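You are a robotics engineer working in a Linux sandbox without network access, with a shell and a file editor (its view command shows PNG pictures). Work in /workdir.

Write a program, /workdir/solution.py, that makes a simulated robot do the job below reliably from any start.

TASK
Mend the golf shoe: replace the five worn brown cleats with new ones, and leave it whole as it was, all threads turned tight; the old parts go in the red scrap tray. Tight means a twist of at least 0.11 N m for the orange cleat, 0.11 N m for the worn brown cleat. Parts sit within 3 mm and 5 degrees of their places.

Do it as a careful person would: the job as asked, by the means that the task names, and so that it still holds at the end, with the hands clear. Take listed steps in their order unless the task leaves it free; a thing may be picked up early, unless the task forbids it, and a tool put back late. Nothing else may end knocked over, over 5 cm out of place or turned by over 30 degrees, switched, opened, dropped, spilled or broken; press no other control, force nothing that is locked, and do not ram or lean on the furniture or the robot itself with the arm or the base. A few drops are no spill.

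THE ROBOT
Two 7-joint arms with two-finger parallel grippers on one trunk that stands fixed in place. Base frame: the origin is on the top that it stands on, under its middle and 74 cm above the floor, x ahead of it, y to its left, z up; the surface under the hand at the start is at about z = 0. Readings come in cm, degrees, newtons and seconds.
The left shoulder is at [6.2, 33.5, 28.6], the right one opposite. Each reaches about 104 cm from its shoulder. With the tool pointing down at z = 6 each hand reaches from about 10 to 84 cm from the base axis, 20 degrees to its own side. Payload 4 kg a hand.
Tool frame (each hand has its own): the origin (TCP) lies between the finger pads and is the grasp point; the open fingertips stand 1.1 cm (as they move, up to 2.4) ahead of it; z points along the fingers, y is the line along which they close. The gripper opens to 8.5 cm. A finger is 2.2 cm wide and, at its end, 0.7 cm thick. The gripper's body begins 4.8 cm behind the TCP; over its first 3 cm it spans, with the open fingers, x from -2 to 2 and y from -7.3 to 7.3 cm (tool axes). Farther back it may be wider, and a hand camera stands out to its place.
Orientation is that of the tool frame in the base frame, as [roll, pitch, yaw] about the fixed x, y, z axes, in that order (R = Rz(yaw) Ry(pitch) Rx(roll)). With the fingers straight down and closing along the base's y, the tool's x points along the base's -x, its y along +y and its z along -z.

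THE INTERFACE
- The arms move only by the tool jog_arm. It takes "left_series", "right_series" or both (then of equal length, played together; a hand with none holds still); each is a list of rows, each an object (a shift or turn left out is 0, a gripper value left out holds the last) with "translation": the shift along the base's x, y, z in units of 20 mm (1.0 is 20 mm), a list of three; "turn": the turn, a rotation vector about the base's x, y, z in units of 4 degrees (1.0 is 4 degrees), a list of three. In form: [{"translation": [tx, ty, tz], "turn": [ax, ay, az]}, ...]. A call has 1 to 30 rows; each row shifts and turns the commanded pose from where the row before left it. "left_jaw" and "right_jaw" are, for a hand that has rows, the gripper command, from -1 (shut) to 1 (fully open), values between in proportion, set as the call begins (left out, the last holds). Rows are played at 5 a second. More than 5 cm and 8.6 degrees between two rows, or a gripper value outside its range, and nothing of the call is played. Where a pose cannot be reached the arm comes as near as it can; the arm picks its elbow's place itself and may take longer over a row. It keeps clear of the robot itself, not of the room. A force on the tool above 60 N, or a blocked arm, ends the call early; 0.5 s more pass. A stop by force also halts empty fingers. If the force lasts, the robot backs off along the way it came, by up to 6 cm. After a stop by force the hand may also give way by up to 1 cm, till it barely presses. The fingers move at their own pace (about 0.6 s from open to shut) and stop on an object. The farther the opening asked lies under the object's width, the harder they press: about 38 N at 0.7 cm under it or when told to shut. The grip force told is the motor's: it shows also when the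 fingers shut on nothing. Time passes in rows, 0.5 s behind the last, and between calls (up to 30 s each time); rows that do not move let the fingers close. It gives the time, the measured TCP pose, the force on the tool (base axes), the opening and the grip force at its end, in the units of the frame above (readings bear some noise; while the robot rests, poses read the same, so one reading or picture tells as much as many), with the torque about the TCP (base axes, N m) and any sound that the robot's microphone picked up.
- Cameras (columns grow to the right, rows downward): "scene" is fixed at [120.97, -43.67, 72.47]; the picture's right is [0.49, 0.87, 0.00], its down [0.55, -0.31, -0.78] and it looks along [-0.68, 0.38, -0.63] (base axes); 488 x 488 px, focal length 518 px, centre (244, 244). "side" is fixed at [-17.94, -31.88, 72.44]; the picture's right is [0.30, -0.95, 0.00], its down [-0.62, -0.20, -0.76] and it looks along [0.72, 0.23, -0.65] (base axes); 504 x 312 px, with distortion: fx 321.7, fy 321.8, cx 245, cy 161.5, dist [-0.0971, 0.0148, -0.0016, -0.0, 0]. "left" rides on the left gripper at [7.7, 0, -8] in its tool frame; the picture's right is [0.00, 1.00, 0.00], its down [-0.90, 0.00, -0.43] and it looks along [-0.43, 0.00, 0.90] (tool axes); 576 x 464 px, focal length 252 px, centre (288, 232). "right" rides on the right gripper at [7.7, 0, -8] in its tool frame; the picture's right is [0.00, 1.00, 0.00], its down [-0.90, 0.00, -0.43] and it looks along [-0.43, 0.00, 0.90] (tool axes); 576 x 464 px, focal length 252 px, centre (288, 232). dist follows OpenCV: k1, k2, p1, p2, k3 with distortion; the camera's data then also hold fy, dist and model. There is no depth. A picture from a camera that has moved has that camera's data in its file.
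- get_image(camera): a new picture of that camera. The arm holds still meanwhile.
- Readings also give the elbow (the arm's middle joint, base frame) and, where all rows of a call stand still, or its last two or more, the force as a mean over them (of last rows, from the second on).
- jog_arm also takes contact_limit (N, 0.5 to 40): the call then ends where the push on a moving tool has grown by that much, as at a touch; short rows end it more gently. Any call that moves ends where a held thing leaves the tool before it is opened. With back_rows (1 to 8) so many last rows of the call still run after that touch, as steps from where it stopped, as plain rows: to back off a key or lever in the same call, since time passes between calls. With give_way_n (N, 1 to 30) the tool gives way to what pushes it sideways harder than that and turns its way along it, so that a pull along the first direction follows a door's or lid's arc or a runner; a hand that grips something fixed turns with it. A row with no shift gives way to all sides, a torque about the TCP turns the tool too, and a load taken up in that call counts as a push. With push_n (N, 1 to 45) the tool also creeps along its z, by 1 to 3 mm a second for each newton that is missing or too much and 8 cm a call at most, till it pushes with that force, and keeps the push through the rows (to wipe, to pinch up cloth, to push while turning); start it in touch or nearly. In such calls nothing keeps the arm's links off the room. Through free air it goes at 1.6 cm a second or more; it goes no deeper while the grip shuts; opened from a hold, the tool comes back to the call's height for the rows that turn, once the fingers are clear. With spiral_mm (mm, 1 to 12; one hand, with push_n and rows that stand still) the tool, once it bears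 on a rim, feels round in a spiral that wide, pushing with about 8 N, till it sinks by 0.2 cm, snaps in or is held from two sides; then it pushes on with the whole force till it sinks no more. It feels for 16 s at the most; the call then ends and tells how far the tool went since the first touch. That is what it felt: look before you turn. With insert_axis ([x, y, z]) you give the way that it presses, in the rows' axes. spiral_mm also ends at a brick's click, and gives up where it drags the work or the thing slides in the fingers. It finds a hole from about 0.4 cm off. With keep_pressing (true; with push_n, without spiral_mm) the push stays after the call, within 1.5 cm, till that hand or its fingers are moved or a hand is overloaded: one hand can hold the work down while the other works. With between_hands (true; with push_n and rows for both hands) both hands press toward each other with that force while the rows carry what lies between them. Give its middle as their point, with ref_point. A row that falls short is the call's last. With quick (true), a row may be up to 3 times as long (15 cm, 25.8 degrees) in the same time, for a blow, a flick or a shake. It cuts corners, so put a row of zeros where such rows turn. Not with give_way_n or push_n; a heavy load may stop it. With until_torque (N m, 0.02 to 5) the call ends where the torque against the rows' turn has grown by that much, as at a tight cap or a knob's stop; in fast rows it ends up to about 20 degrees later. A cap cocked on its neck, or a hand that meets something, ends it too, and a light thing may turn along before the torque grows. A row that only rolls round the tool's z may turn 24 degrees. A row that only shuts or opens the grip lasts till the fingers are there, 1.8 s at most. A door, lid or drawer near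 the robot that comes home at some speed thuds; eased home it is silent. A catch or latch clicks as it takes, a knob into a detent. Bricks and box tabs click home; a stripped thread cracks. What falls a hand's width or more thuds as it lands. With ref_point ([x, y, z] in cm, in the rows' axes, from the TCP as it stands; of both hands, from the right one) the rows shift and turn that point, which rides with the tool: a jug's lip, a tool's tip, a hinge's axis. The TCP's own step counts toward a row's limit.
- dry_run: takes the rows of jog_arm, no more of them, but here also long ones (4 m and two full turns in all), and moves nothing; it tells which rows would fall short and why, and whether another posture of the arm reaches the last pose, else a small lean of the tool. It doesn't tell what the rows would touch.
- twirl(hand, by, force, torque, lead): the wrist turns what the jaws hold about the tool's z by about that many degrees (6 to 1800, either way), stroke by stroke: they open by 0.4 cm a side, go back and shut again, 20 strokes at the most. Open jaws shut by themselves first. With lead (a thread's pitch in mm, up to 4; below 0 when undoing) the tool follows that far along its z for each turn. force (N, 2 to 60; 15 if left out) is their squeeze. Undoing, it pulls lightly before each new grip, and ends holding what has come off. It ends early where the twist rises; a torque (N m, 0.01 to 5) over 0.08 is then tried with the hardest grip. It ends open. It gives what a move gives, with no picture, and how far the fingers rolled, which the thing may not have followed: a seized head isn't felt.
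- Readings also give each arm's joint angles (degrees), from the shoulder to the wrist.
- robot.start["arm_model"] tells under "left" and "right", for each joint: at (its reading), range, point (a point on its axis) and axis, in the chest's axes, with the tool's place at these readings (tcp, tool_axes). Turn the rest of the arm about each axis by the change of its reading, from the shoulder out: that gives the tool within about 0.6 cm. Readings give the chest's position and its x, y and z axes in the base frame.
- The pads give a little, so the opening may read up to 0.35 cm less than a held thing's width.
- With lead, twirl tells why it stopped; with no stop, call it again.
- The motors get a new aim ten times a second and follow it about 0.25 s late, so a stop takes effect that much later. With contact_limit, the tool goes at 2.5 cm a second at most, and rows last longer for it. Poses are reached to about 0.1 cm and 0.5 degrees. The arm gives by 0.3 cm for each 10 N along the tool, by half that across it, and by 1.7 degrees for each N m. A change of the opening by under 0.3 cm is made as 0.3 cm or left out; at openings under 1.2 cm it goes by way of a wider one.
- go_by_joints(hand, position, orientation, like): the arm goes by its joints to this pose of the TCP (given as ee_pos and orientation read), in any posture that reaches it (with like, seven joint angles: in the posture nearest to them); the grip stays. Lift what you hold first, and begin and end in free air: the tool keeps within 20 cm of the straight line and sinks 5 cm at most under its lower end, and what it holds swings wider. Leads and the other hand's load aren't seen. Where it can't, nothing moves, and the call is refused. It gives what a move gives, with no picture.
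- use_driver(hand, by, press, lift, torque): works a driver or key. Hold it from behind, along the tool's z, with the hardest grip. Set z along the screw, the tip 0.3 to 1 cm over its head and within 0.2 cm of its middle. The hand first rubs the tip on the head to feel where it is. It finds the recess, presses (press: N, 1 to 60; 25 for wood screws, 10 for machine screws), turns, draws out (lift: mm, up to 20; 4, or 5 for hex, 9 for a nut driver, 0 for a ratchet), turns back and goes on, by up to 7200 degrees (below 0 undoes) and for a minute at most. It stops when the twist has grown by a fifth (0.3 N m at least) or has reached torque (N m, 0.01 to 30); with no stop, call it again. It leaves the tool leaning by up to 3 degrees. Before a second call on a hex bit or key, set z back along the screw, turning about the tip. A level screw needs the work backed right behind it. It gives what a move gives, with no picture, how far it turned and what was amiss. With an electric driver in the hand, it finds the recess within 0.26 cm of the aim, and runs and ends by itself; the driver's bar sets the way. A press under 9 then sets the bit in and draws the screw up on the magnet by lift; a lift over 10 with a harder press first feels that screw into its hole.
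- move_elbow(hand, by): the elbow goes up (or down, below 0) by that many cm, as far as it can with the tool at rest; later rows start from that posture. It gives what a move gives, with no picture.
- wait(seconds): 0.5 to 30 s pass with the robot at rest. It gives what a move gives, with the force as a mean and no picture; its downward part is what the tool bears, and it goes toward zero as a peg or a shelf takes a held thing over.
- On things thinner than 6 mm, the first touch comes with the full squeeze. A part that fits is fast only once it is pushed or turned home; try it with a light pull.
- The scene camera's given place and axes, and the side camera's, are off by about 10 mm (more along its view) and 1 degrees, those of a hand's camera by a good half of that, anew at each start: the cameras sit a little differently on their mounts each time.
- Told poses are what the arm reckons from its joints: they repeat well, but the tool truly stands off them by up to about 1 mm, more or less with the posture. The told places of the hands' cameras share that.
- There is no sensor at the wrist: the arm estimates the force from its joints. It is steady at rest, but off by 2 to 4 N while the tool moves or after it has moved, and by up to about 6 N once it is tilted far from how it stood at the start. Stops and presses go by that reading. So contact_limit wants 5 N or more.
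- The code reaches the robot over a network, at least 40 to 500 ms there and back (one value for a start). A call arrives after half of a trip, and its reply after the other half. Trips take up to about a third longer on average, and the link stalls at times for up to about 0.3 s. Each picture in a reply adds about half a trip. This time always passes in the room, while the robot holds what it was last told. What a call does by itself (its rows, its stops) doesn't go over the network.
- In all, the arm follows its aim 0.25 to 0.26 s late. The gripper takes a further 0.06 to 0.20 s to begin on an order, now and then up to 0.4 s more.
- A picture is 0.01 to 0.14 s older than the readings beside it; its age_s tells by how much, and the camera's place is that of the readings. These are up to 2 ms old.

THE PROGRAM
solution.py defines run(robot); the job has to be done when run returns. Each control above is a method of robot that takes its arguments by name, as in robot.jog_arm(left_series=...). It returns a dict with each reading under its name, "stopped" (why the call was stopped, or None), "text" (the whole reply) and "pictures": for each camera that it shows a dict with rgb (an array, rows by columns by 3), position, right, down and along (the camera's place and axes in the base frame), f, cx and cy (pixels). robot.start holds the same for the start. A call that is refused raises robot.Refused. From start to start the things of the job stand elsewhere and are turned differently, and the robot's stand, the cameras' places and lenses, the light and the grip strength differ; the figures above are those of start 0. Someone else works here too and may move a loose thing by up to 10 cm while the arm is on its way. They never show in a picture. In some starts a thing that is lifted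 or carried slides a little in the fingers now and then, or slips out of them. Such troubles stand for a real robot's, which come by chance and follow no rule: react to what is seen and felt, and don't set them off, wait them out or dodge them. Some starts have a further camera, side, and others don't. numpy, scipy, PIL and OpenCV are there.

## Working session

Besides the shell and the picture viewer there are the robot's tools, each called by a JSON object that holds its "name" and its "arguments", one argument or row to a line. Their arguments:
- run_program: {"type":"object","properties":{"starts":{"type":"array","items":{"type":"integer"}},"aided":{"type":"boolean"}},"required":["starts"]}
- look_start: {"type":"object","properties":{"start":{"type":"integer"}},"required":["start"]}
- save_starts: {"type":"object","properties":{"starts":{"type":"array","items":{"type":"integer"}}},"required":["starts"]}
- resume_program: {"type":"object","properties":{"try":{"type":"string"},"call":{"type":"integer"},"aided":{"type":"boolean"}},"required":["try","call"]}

Start 0 reads:
t: 0.0
left_ee_pos: [36.57, 8.88, 35.38]
left_orientation: [180.0, 0.0, -179.9]
left_force: [0.1, 0.0, -0.2]
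left_moment: [-0.02, 0.02, 0.01]
left_finger_gap: 8.53
left_grip_force: 0.0
left_joint angles: [24.2, 11.5, -17.4, 85.5, 3.5, 83.5, 138.2]
left_elbow: [13.7, 30.09, 69.9]
right_ee_pos: [40.69, -21.54, 38.07]
right_orientation: [179.9, 0.1, 180.0]
right_force: [-0.1, 0.1, -0.1]
right_moment: [-0.02, -0.01, 0.0]
right_finger_gap: 8.53
right_grip_force: 0.0
right_joint angles: [-37.3, 24.3, -83.7, 84.0, 24.2, 92.7, 135.4]
right_elbow: [18.71, -43.98, 67.21]
chest position: [0.01, 0.01, 28.56]
chest axes: [[1.0, 0.0, 0.0], [0.0, 1.0, 0.0], [0.0, 0.0, 1.0]]
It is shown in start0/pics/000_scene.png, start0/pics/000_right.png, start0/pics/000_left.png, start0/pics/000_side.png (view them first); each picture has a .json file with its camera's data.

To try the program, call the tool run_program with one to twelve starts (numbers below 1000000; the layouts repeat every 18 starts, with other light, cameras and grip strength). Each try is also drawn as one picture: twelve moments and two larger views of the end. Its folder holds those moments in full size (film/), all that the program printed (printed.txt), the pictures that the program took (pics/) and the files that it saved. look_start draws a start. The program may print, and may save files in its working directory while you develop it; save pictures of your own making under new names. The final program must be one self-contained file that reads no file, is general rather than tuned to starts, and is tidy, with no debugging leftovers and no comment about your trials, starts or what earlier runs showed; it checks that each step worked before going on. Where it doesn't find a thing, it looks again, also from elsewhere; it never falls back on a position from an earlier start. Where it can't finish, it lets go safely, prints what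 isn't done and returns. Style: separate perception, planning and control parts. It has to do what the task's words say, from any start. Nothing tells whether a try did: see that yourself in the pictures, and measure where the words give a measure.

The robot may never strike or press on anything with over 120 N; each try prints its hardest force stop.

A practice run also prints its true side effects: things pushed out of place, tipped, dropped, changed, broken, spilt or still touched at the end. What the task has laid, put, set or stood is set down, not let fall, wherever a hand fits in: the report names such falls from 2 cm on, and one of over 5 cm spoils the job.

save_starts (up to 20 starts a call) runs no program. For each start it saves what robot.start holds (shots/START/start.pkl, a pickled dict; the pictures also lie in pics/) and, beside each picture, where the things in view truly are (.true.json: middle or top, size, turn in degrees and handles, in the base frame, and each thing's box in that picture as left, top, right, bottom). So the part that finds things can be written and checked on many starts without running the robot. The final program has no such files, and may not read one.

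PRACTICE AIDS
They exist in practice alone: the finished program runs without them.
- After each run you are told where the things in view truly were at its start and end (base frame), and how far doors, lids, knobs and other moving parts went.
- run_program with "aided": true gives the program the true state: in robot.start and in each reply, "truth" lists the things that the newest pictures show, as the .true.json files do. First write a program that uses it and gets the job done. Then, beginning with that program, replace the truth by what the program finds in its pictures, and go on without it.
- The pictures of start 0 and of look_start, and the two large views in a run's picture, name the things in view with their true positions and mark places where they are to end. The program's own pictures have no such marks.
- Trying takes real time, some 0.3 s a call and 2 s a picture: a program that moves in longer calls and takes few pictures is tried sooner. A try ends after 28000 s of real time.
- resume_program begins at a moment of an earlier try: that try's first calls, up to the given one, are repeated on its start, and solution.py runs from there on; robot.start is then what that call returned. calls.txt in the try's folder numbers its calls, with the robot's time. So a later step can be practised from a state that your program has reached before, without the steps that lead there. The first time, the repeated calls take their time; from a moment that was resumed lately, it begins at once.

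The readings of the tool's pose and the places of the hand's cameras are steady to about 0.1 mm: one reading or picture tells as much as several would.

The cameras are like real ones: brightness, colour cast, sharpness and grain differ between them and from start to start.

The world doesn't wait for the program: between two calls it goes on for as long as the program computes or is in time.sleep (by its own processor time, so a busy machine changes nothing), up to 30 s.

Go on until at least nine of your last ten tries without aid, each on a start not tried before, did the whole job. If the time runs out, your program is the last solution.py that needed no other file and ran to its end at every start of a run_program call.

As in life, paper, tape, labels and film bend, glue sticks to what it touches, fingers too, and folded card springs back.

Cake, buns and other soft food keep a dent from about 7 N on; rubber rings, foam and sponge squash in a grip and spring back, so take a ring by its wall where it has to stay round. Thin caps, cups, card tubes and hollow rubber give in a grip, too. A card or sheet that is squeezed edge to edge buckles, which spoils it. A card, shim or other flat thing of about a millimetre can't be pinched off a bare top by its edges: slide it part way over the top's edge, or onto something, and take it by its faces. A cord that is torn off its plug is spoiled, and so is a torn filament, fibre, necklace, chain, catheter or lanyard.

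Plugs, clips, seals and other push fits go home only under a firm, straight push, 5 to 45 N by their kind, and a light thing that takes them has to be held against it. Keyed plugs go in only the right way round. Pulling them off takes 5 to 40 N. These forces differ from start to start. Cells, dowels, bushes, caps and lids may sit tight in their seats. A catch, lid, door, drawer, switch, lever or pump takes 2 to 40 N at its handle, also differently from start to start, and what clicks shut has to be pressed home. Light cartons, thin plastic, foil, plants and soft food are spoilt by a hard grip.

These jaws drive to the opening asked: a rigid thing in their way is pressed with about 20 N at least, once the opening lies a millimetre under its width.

```bash
cd /workdir; ls -laR . | head -50; cat start0/pics/*.json; nproc; free -g; python3 -V; pip list 2>/dev/null
```

```text
.:
total 16
drwxr-xr-x  4 agent agent 4096 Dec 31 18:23 .
drwxr-xr-x 22 root  root  4096 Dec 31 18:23 ..
drwxr-xr-x  2 agent agent 4096 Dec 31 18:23 pics
drwxr-xr-x  3 agent agent 4096 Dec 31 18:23 start0

./pics:
total 8
drwxr-xr-x 2 agent agent 4096 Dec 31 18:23 .
drwxr-xr-x 4 agent agent 4096 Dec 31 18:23 ..

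./start0:
total 12
drwxr-xr-x 3 agent agent 4096 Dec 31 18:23 .
drwxr-xr-x 4 agent agent 4096 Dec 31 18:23 ..
drwxr-xr-x 2 agent agent 4096 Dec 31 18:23 pics

./start0/pics:
total 1364
drwxr-xr-x 2 agent agent   4096 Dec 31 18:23 .
drwxr-xr-x 3 agent agent   4096 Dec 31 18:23 ..
-rw-r--r-- 1 agent agent    191 Jan  1  1970 000_left.json
-rw-r--r-- 1 agent agent 360136 Jan  1  1970 000_left.png
-rw-r--r-- 1 agent agent    194 Jan  1  1970 000_right.json
-rw-r--r-- 1 agent agent 358946 Jan  1  1970 000_right.png
-rw-r--r-- 1 agent agent    195 Jan  1  1970 000_scene.json
-rw-r--r-- 1 agent agent 389922 Jan  1  1970 000_scene.png
-rw-r--r-- 1 agent agent    270 Jan  1  1970 000_side.json
-rw-r--r-- 1 agent agent 257915 Jan  1  1970 000_side.png
{"position": [28.85, 8.79, 43.38], "right": [-0.0001, 1.0, -0.0004], "down": [0.903, 0.0002, 0.4295], "along": [0.4295, -0.0002, -0.903], "f": 251.9, "cx": 288.0, "cy": 232.0, "age_s": 0.042}{"position": [33.02, -21.52, 46.05], "right": [0.0017, 1.0, 0.0002], "down": [0.9019, -0.0016, 0.4319], "along": [0.4319, -0.0005, -0.9019], "f": 251.9, "cx": 288.0, "cy": 232.0, "age_s": 0.033}{"position": [120.97, -43.67, 72.47], "right": [0.4907, 0.8714, 0.0], "down": [0.5496, -0.3095, -0.776], "along": [-0.6762, 0.3807, -0.6308], "f": 518.1, "cx": 244.0, "cy": 244.0, "age_s": 0.045}{"position": [-17.94, -31.88, 72.44], "right": [0.3024, -0.9532, 0.0], "down": [-0.6195, -0.1965, -0.76], "along": [0.7244, 0.2298, -0.65], "f": 321.7, "cx": 245.0, "cy": 161.5, "fy": 321.8, "dist": [-0.0971, 0.0148, -0.0016, -0.0, 0], "model": "radial", "age_s": 0.043}2
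               total        used        free      shared  buff/cache   available
Mem:               3           0           3           0           0           3
Swap:              0           0           0
Python 3.13.15
```

View /workdir/start0/pics/000_scene.png

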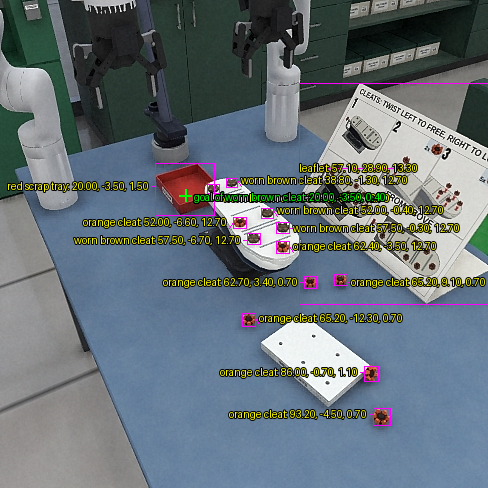

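View /workdir/start0/pics/000_right.png

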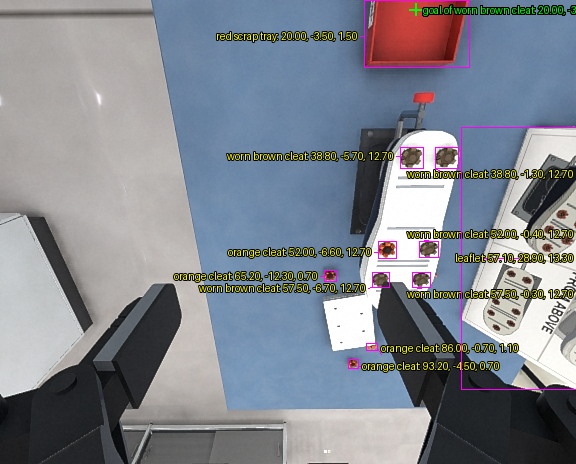

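View /workdir/start0/pics/000_left.png

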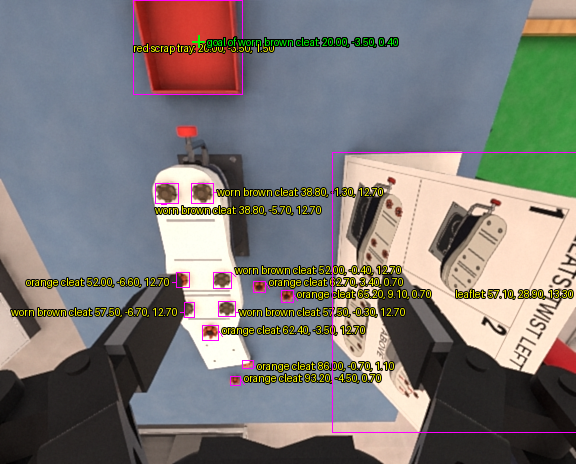

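View /workdir/start0/pics/000_side.png

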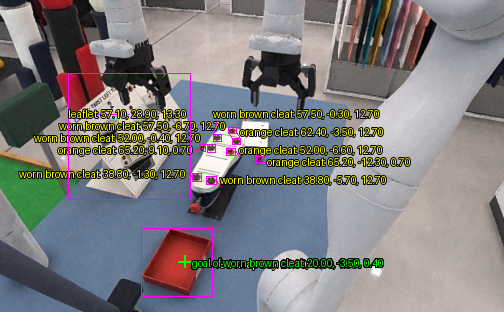

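{"name": "save_starts", "arguments": {
  "starts": [0,1,2,3,4,5,6,7,8,9,10,11,12,13,14,15,16,17]
}}

```text
shots/0: start.pkl, pics/000_scene.true.json, pics/000_right.true.json, pics/000_left.true.json, pics/000_side.true.json
shots/1: start.pkl, pics/000_scene.true.json, pics/000_right.true.json, pics/000_left.true.json, pics/000_side.true.json
shots/2: start.pkl, pics/000_scene.true.json, pics/000_right.true.json, pics/000_left.true.json, pics/000_side.true.json
shots/3: start.pkl, pics/000_scene.true.json, pics/000_right.true.json, pics/000_left.true.json, pics/000_side.true.json
shots/4: start.pkl, pics/000_scene.true.json, pics/000_right.true.json, pics/000_left.true.json, pics/000_side.true.json
shots/5: start.pkl, pics/000_scene.true.json, pics/000_right.true.json, pics/000_left.true.json, pics/000_side.true.json
shots/6: start.pkl, pics/000_scene.true.json, pics/000_right.true.json, pics/000_left.true.json, pics/000_side.true.json
shots/7: start.pkl, pics/000_scene.true.json, pics/000_right.true.json, pics/000_left.true.json, pics/000_side.true.json
shots/8: start.pkl, pics/000_scene.true.json, pics/000_right.true.json, pics/000_left.true.json, pics/000_side.true.json
shots/9: start.pkl, pics/000_scene.true.json, pics/000_right.true.json, pics/000_left.true.json, pics/000_side.true.json
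shots/10: start.pkl, pics/000_scene.true.json, pics/000_right.true.json, pics/000_left.true.json, pics/000_side.true.json
shots/11: start.pkl, pics/000_scene.true.json, pics/000_right.true.json, pics/000_left.true.json, pics/000_side.true.json
shots/12: start.pkl, pics/000_scene.true.json, pics/000_right.true.json, pics/000_left.true.json, pics/000_side.true.json
shots/13: start.pkl, pics/000_scene.true.json, pics/000_right.true.json, pics/000_left.true.json, pics/000_side.true.json
shots/14: start.pkl, pics/000_scene.true.json, pics/000_right.true.json, pics/000_left.true.json, pics/000_side.true.json
shots/15: start.pkl, pics/000_scene.true.json, pics/000_right.true.json, pics/000_left.true.json, pics/000_side.true.json
shots/16: start.pkl, pics/000_scene.true.json, pics/000_right.true.json, pics/000_left.true.json, pics/000_side.true.json
shots/17: start.pkl, pics/000_scene.true.json, pics/000_right.true.json, pics/000_left.true.json, pics/000_side.true.json
```

```bash
cd /workdir; ls -R shots | head -40; python3 -c "
import cv2, scipy, numpy; print(cv2.__version__, scipy.__version__, numpy.__version__)"; python3 -c "import matplotlib; print(matplotlib.__version__)"; python3 -c "import sklearn"; python3 -c "import torch"
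```

```text
shots:
0
1
10
11
12
13
14
15
16
17
2
3
4
5
6
7
8
9

shots/0:
pics
start.pkl

shots/0/pics:
000_left.json
000_left.png
000_left.true.json
000_right.json
000_right.png
000_right.true.json
000_scene.json
000_scene.png
000_scene.true.json
000_side.json
000_side.png
000_side.true.json

shots/1:
pics
4.12.0 1.16.1 2.3.5Traceback (most recent call last):
  File "<string>", line 1, in <module>
    import matplotlib; print(matplotlib.__version__)
    ^^^^^^^^^^^^^^^^^
ModuleNotFoundError: No module named 'matplotlib'
Traceback (most recent call last):
  File "<string>", line 1, in <module>
    import sklearn
ModuleNotFoundError: No module named 'sklearn'
Traceback (most recent call last):
  File "<string>", line 1, in <module>
    import torch
ModuleNotFoundError: No module named 'torch'
```

```bash
cd /workdir; cat shots/0/pics/000_scene.true.json; echo; python3 -c "
import pickle,pprint
s=pickle.load(open('shots/0/start.pkl','rb'))
for k,v in s.items():
    if k=='pictures':
        for c,p in v.items(): print(c,{a:(b if a!='rgb' else b.shape) for a,b in p.items()})
    else: print(k,repr(v))
"
```

```text
{"time_s": 0.0, "things": [{"name": "orange cleat", "centre": [86.0, -0.7, 1.1], "size": [2.5, 2.5, 1.3], "yaw": 110.0, "tilt": 59, "foot_top_z": [-0.5, 2.8], "box": [364, 366, 378, 381]}, {"name": "orange cleat", "centre": [65.2, 9.1, 0.7], "size": [2.5, 2.5, 1.3], "yaw": 150.0, "tilt": 0, "foot_top_z": [0.0, 1.4], "box": [334, 274, 347, 285]}, {"name": "orange cleat", "centre": [52.0, -6.6, 12.7], "size": [2.5, 2.5, 1.3], "yaw": 0.0, "tilt": 0, "foot_top_z": [12.1, 13.4], "box": [233, 217, 246, 228]}, {"name": "orange cleat", "centre": [93.2, -4.5, 0.7], "size": [2.5, 2.5, 1.3], "yaw": -134.0, "tilt": 0, "foot_top_z": [0.0, 1.4], "box": [373, 408, 390, 425]},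 {"name": "orange cleat", "centre": [65.2, -12.3, 0.7], "size": [2.5, 2.5, 1.3], "yaw": 153.0, "tilt": 0, "foot_top_z": [0.0, 1.4], "box": [242, 313, 255, 326]}, {"name": "orange cleat", "centre": [62.7, 3.4, 0.7], "size": [2.5, 2.5, 1.3], "yaw": 147.0, "tilt": 0, "foot_top_z": [0.0, 1.4], "box": [304, 276, 316, 288]}, {"name": "orange cleat", "centre": [62.4, -3.5, 12.7], "size": [2.5, 2.5, 1.3], "yaw": 0.0, "tilt": 0, "foot_top_z": [12.1, 13.4], "box": [276, 241, 289, 253]}, {"name": "worn brown cleat", "centre": [38.8, -5.7, 12.7], "size": [2.5, 2.5, 1.3], "yaw": 0.0, "tilt": 0, "foot_top_z": [12.1, 13.4], "box": [207, 184, 219, 193]}, {"name": "worn brown cleat", "centre": [38.8, -1.3, 12.7], "size": [2.5, 2.5, 1.3], "yaw": 0.0, "tilt": 0, "foot_top_z": [12.1, 13.4], "box": [226, 178, 237, 187]}, {"name": "worn brown cleat", "centre": [52.0, -0.4, 12.7], "size": [2.5, 2.5, 1.3], "yaw": 0.0, "tilt": 0, "foot_top_z": [12.1, 13.4], "box": [261, 208, 273, 218]}, {"name": "worn brown cleat", "centre": [57.5, -6.7, 12.7], "size": [2.5, 2.5, 1.3], "yaw": 0.0, "tilt": 0, "foot_top_z": [12.1, 13.4], "box": [247, 233, 260, 244]}, {"name": "worn brown cleat", "centre": [57.5, -0.3, 12.7], "size": [2.5, 2.5, 1.3], "yaw": 0.0, "tilt": 0, "foot_top_z": [12.1, 13.4], "box": [276, 222, 289, 233]}, {"name": "red scrap tray", "top": [20.0, -3.5, 0.4], "size": [14.0, 11.0], "yaw": 0.0}, {"name": "leaflet", "centre": [57.1, 28.9, 13.3], "size": [42.0, 19.3, 26.5], "yaw": 1.0, "tilt": 0, "foot_top_z": [0.0, 26.5], "box": [299, 83, 488, 304]}, {"name": "red scrap tray", "centre": [20.0, -3.5, 1.5], "size": [15.0, 12.0, 3.0], "yaw": 0.0, "tilt": 0, "foot_top_z": [0.0, 3.0], "box": [155, 163, 214, 215]}]}
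stopped None
text 't: 0.0\nleft_ee_pos: [36.57, 8.88, 35.38]\nleft_orientation: [180.0, 0.0, -179.9]\nleft_force: [0.1, 0.0, -0.2]\nleft_moment: [-0.02, 0.02, 0.01]\nleft_finger_gap: 8.53\nleft_grip_force: 0.0\nleft_joint angles: [24.2, 11.5, -17.4, 85.5, 3.5, 83.5, 138.2]\nleft_elbow: [13.7, 30.09, 69.9]\nright_ee_pos: [40.69, -21.54, 38.07]\nright_orientation: [179.9, 0.1, 180.0]\nright_force: [-0.1, 0.1, -0.1]\nright_moment: [-0.02, -0.01, 0.0]\nright_finger_gap: 8.53\nright_grip_force: 0.0\nright_joint angles: [-37.3, 24.3, -83.7, 84.0, 24.2, 92.7, 135.4]\nright_elbow: [18.71, -43.98, 67.21]\nchest position: [0.01, 0.01, 28.56]\nchest axes: [[1.0, 0.0, 0.0], [0.0, 1.0, 0.0], [0.0, 0.0, 1.0]]'
t 0.0
left_ee_pos [36.57, 8.88, 35.38]
left_orientation [180.0, 0.0, -179.9]
left_force [0.1, 0.0, -0.2]
left_moment [-0.02, 0.02, 0.01]
left_finger_gap 8.53
left_grip_force 0.0
left_joint angles [24.2, 11.5, -17.4, 85.5, 3.5, 83.5, 138.2]
left_elbow [13.7, 30.09, 69.9]
right_ee_pos [40.69, -21.54, 38.07]
right_orientation [179.9, 0.1, 180.0]
right_force [-0.1, 0.1, -0.1]
right_moment [-0.02, -0.01, 0.0]
right_finger_gap 8.53
right_grip_force 0.0
right_joint angles [-37.3, 24.3, -83.7, 84.0, 24.2, 92.7, 135.4]
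right_elbow [18.71, -43.98, 67.21]
chest position [0.01, 0.01, 28.56]
chest axes [[1.0, 0.0, 0.0], [0.0, 1.0, 0.0], [0.0, 0.0, 1.0]]
scene {'position': array([120.97, -43.67,  72.47]), 'right': array([0.4907, 0.8714, 0.    ]), 'down': array([ 0.5496, -0.3095, -0.776 ]), 'along': array([-0.6762,  0.3807, -0.6308]), 'f': 518.1, 'cx': 244.0, 'cy': 244.0, 'age_s': 0.045, 'rgb': (488, 488, 3)}
right {'position': array([ 33.02, -21.52,  46.05]), 'right': array([1.7e-03, 1.0e+00, 2.0e-04]), 'down': array([ 0.9019, -0.0016,  0.4319]), 'along': array([ 4.319e-01, -5.000e-04, -9.019e-01]), 'f': 251.9, 'cx': 288.0, 'cy': 232.0, 'age_s': 0.033, 'rgb': (464, 576, 3)}
left {'position': array([28.85,  8.79, 43.38]), 'right': array([-1.e-04,  1.e+00, -4.e-04]), 'down': array([9.030e-01, 2.000e-04, 4.295e-01]), 'along': array([ 4.295e-01, -2.000e-04, -9.030e-01]), 'f': 251.9, 'cx': 288.0, 'cy': 232.0, 'age_s': 0.042, 'rgb': (464, 576, 3)}
side {'position': array([-17.94, -31.88,  72.44]), 'right': array([ 0.3024, -0.9532,  0.    ]), 'down': array([-0.6195, -0.1965, -0.76  ]), 'along': array([ 0.7244,  0.2298, -0.65  ]), 'f': 321.7, 'cx': 245.0, 'cy': 161.5, 'fy': 321.8, 'dist': array([-0.0971,  0.0148, -0.0016, -0.    ,  0.    ]), 'model': 'radial', 'age_s': 0.043, 'rgb': (312, 504, 3)}
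arm_model {'left': {'at': [24.24, 11.5, -17.43, 85.52, 3.47, 83.54, 138.21], 'range': [[-175.0, 175.0], [-126.0, 126.0], [-175.0, 175.0], [2.0, 145.0], [-175.0, 175.0], [-117.0, 117.0], [-175.0, 175.0]], 'point': [[6.0, 33.0, -12.83], [6.22, 33.49, 0.0], [10.31, 32.35, 20.62], [13.71, 30.15, 41.27], [28.75, 15.89, 38.95], [36.59, 8.87, 37.75], [36.57, 8.87, 21.01]], 'axis': [[0.0, 0.0, -1.0], [0.4105, 0.9118, 0.0], [0.1819, -0.0819, 0.9799], [0.6593, 0.7495, -0.0597], [0.7415, -0.6613, -0.1132], [0.6656, 0.7463, 0.0003], [-0.0003, 0.0007, -1.0]], 'slides': [False, False, False, False, False, False, False], 'tcp': [36.57, 8.88, 6.8], 'tool_axes': [[-1.0, -0.0009, 0.0003], [-0.0009, 1.0, 0.0007], [-0.0003, 0.0007, -1.0]]}, 'right': {'at': [-37.26, 24.32, -83.67, 84.02, 24.24, 92.72, 135.44], 'range': [[-175.0, 175.0], [-126.0, 126.0], [-175.0, 175.0], [2.0, 145.0], [-175.0, 175.0], [-117.0, 117.0], [-175.0, 175.0]], 'point': [[6.0, -33.0, -12.83], [5.67, -33.43, 0.0], [12.18, -39.18, 19.18], [18.66, -44.02, 38.61], [33.09, -29.02, 39.91], [40.62, -21.59, 40.44], [40.64, -21.56, 23.69]], 'axis': [[0.0, 0.0, 1.0], [0.6054, 0.7959, 0.0], [-0.3277, 0.2493, -0.9113], [-0.6541, 0.6361, 0.4093], [-0.7122, -0.7002, -0.0498], [-0.7011, 0.7131, -0.0008], [-0.0022, -0.001, 1.0]], 'slides': [False, False, False, False, False, False, False], 'tcp': [40.68, -21.54, 9.49], 'tool_axes': [[-1.0, 0.0009, -0.0022], [0.0009, 1.0, 0.001], [0.0022, 0.001, -1.0]]}}
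```

```bash
cd /workdir; mkdir -p tmp; cat > tmp/mont.py <<'E'
import pickle,numpy as np,cv2
for cam in ['scene','left','right']:
  for g in range(3):
    ims=[]
    for i in range(g*6,g*6+6):
        s=pickle.load(open(f'shots/{i}/start.pkl','rb'))
        im=s['pictures'][cam]['rgb'][:,:,::-1].copy()
        cv2.putText(im,str(i),(5,20),0,0.7,(0,255,255),2)
        ims.append(im)
    h=max(i.shape[0] for i in ims); w=max(i.shape[1] for i in ims)
    ims=[cv2.copyMakeBorder(i,0,h-i.shape[0],0,w-i.shape[1],0) for i in ims]
    cv2.imwrite(f'tmp/m_{cam}{g}.png',np.vstack([np.hstack(ims[:3]),np.hstack(ims[3:])]))
E
python3 tmp/mont.py
python3 - <<'E'
import json,pickle
for i in range(18):
    s=pickle.load(open(f'/workdir/shots/{i}/start.pkl','rb'))
    print('==',i,s['left_ee_pos'],s['right_ee_pos'],[(c,p['rgb'].shape,p['f']) for c,p in s['pictures'].items()])
E
```

```text
== 0 [36.57, 8.88, 35.38] [40.69, -21.54, 38.07] [('scene', (488, 488, 3), 518.1), ('right', (464, 576, 3), 251.9), ('left', (464, 576, 3), 251.9), ('side', (312, 504, 3), 321.7)]
== 1 [46.34, 28.37, 33.04] [43.78, -14.09, 34.59] [('scene', (488, 488, 3), 670.4), ('right', (464, 576, 3), 251.9), ('left', (464, 576, 3), 251.9), ('side', (312, 504, 3), 392.0)]
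== 2 [43.45, 15.01, 34.03] [42.62, -17.26, 33.33] [('scene', (488, 488, 3), 554.3), ('right', (464, 576, 3), 251.9), ('left', (464, 576, 3), 251.9), ('side', (312, 504, 3), 392.0)]
== 3 [36.22, 10.2, 36.5] [48.88, -23.79, 31.25] [('scene', (488, 488, 3), 481.4), ('right', (464, 576, 3), 251.9), ('left', (464, 576, 3), 251.9), ('side', (312, 504, 3), 317.1)]
== 4 [33.87, 16.33, 39.82] [49.94, -33.56, 24.46] [('scene', (488, 488, 3), 670.4), ('right', (464, 576, 3), 251.9), ('left', (464, 576, 3), 251.9), ('side', (312, 504, 3), 392.0)]
== 5 [43.98, 13.46, 34.89] [46.41, -28.3, 31.24] [('scene', (488, 488, 3), 502.9), ('right', (464, 576, 3), 251.9), ('left', (464, 576, 3), 251.9), ('side', (312, 504, 3), 392.0)]
== 6 [35.39, 12.67, 41.77] [42.27, -18.17, 35.63] [('scene', (488, 488, 3), 670.4), ('right', (464, 576, 3), 251.9), ('left', (464, 576, 3), 251.9), ('side', (312, 504, 3), 328.9)]
== 7 [44.55, 11.31, 32.99] [34.75, -14.3, 38.72] [('scene', (488, 488, 3), 533.2), ('right', (464, 576, 3), 251.9), ('left', (464, 576, 3), 251.9), ('side', (312, 504, 3), 334.6)]
== 8 [34.39, 15.3, 38.67] [45.68, -29.36, 33.75] [('scene', (488, 488, 3), 527.0), ('right', (464, 576, 3), 251.9), ('left', (464, 576, 3), 251.9), ('side', (312, 504, 3), 392.0)]
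== 9 [35.92, 11.26, 39.5] [46.88, -27.48, 32.16] [('scene', (488, 488, 3), 669.1), ('right', (464, 576, 3), 251.9), ('left', (464, 576, 3), 251.9), ('side', (312, 504, 3), 312.0)]
== 10 [53.77, -7.99, 28.95] [39.53, -53.29, 37.75] [('scene', (488, 488, 3), 497.3), ('right', (464, 576, 3), 251.9), ('left', (464, 576, 3), 251.9), ('side', (312, 504, 3), 392.0)]
== 11 [34.86, 14.05, 41.17] [47.26, -26.73, 31.18] [('scene', (488, 488, 3), 635.7), ('right', (464, 576, 3), 251.9), ('left', (464, 576, 3), 251.9), ('side', (312, 504, 3), 366.0)]
== 12 [35.66, 12.2, 41.46] [40.56, -21.72, 36.27] [('scene', (488, 488, 3), 495.5), ('right', (464, 576, 3), 251.9), ('left', (464, 576, 3), 251.9), ('side', (312, 504, 3), 290.1)]
== 13 [42.25, 18.12, 33.35] [42.91, -16.46, 32.09] [('scene', (488, 488, 3), 494.8), ('right', (464, 576, 3), 251.9), ('left', (464, 576, 3), 251.9), ('side', (312, 504, 3), 392.0)]
== 14 [36.42, 9.27, 34.76] [47.0, -27.26, 31.75] [('scene', (488, 488, 3), 513.3), ('right', (464, 576, 3), 251.9), ('left', (464, 576, 3), 251.9), ('side', (312, 504, 3), 392.0)]
== 15 [34.92, 14.05, 41.43] [42.24, -18.01, 36.09] [('scene', (488, 488, 3), 518.5), ('right', (464, 576, 3), 251.9), ('left', (464, 576, 3), 251.9), ('side', (312, 504, 3), 315.7)]
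== 16 [36.59, 8.96, 41.85] [34.11, -15.84, 40.02] [('scene', (488, 488, 3), 670.4), ('right', (464, 576, 3), 251.9), ('left', (464, 576, 3), 251.9), ('side', (312, 504, 3), 388.1)]
== 17 [34.45, 15.22, 41.6] [35.08, -13.6, 41.56] [('scene', (488, 488, 3), 547.4), ('right', (464, 576, 3), 251.9), ('left', (464, 576, 3), 251.9), ('side', (312, 504, 3), 299.7)]
```

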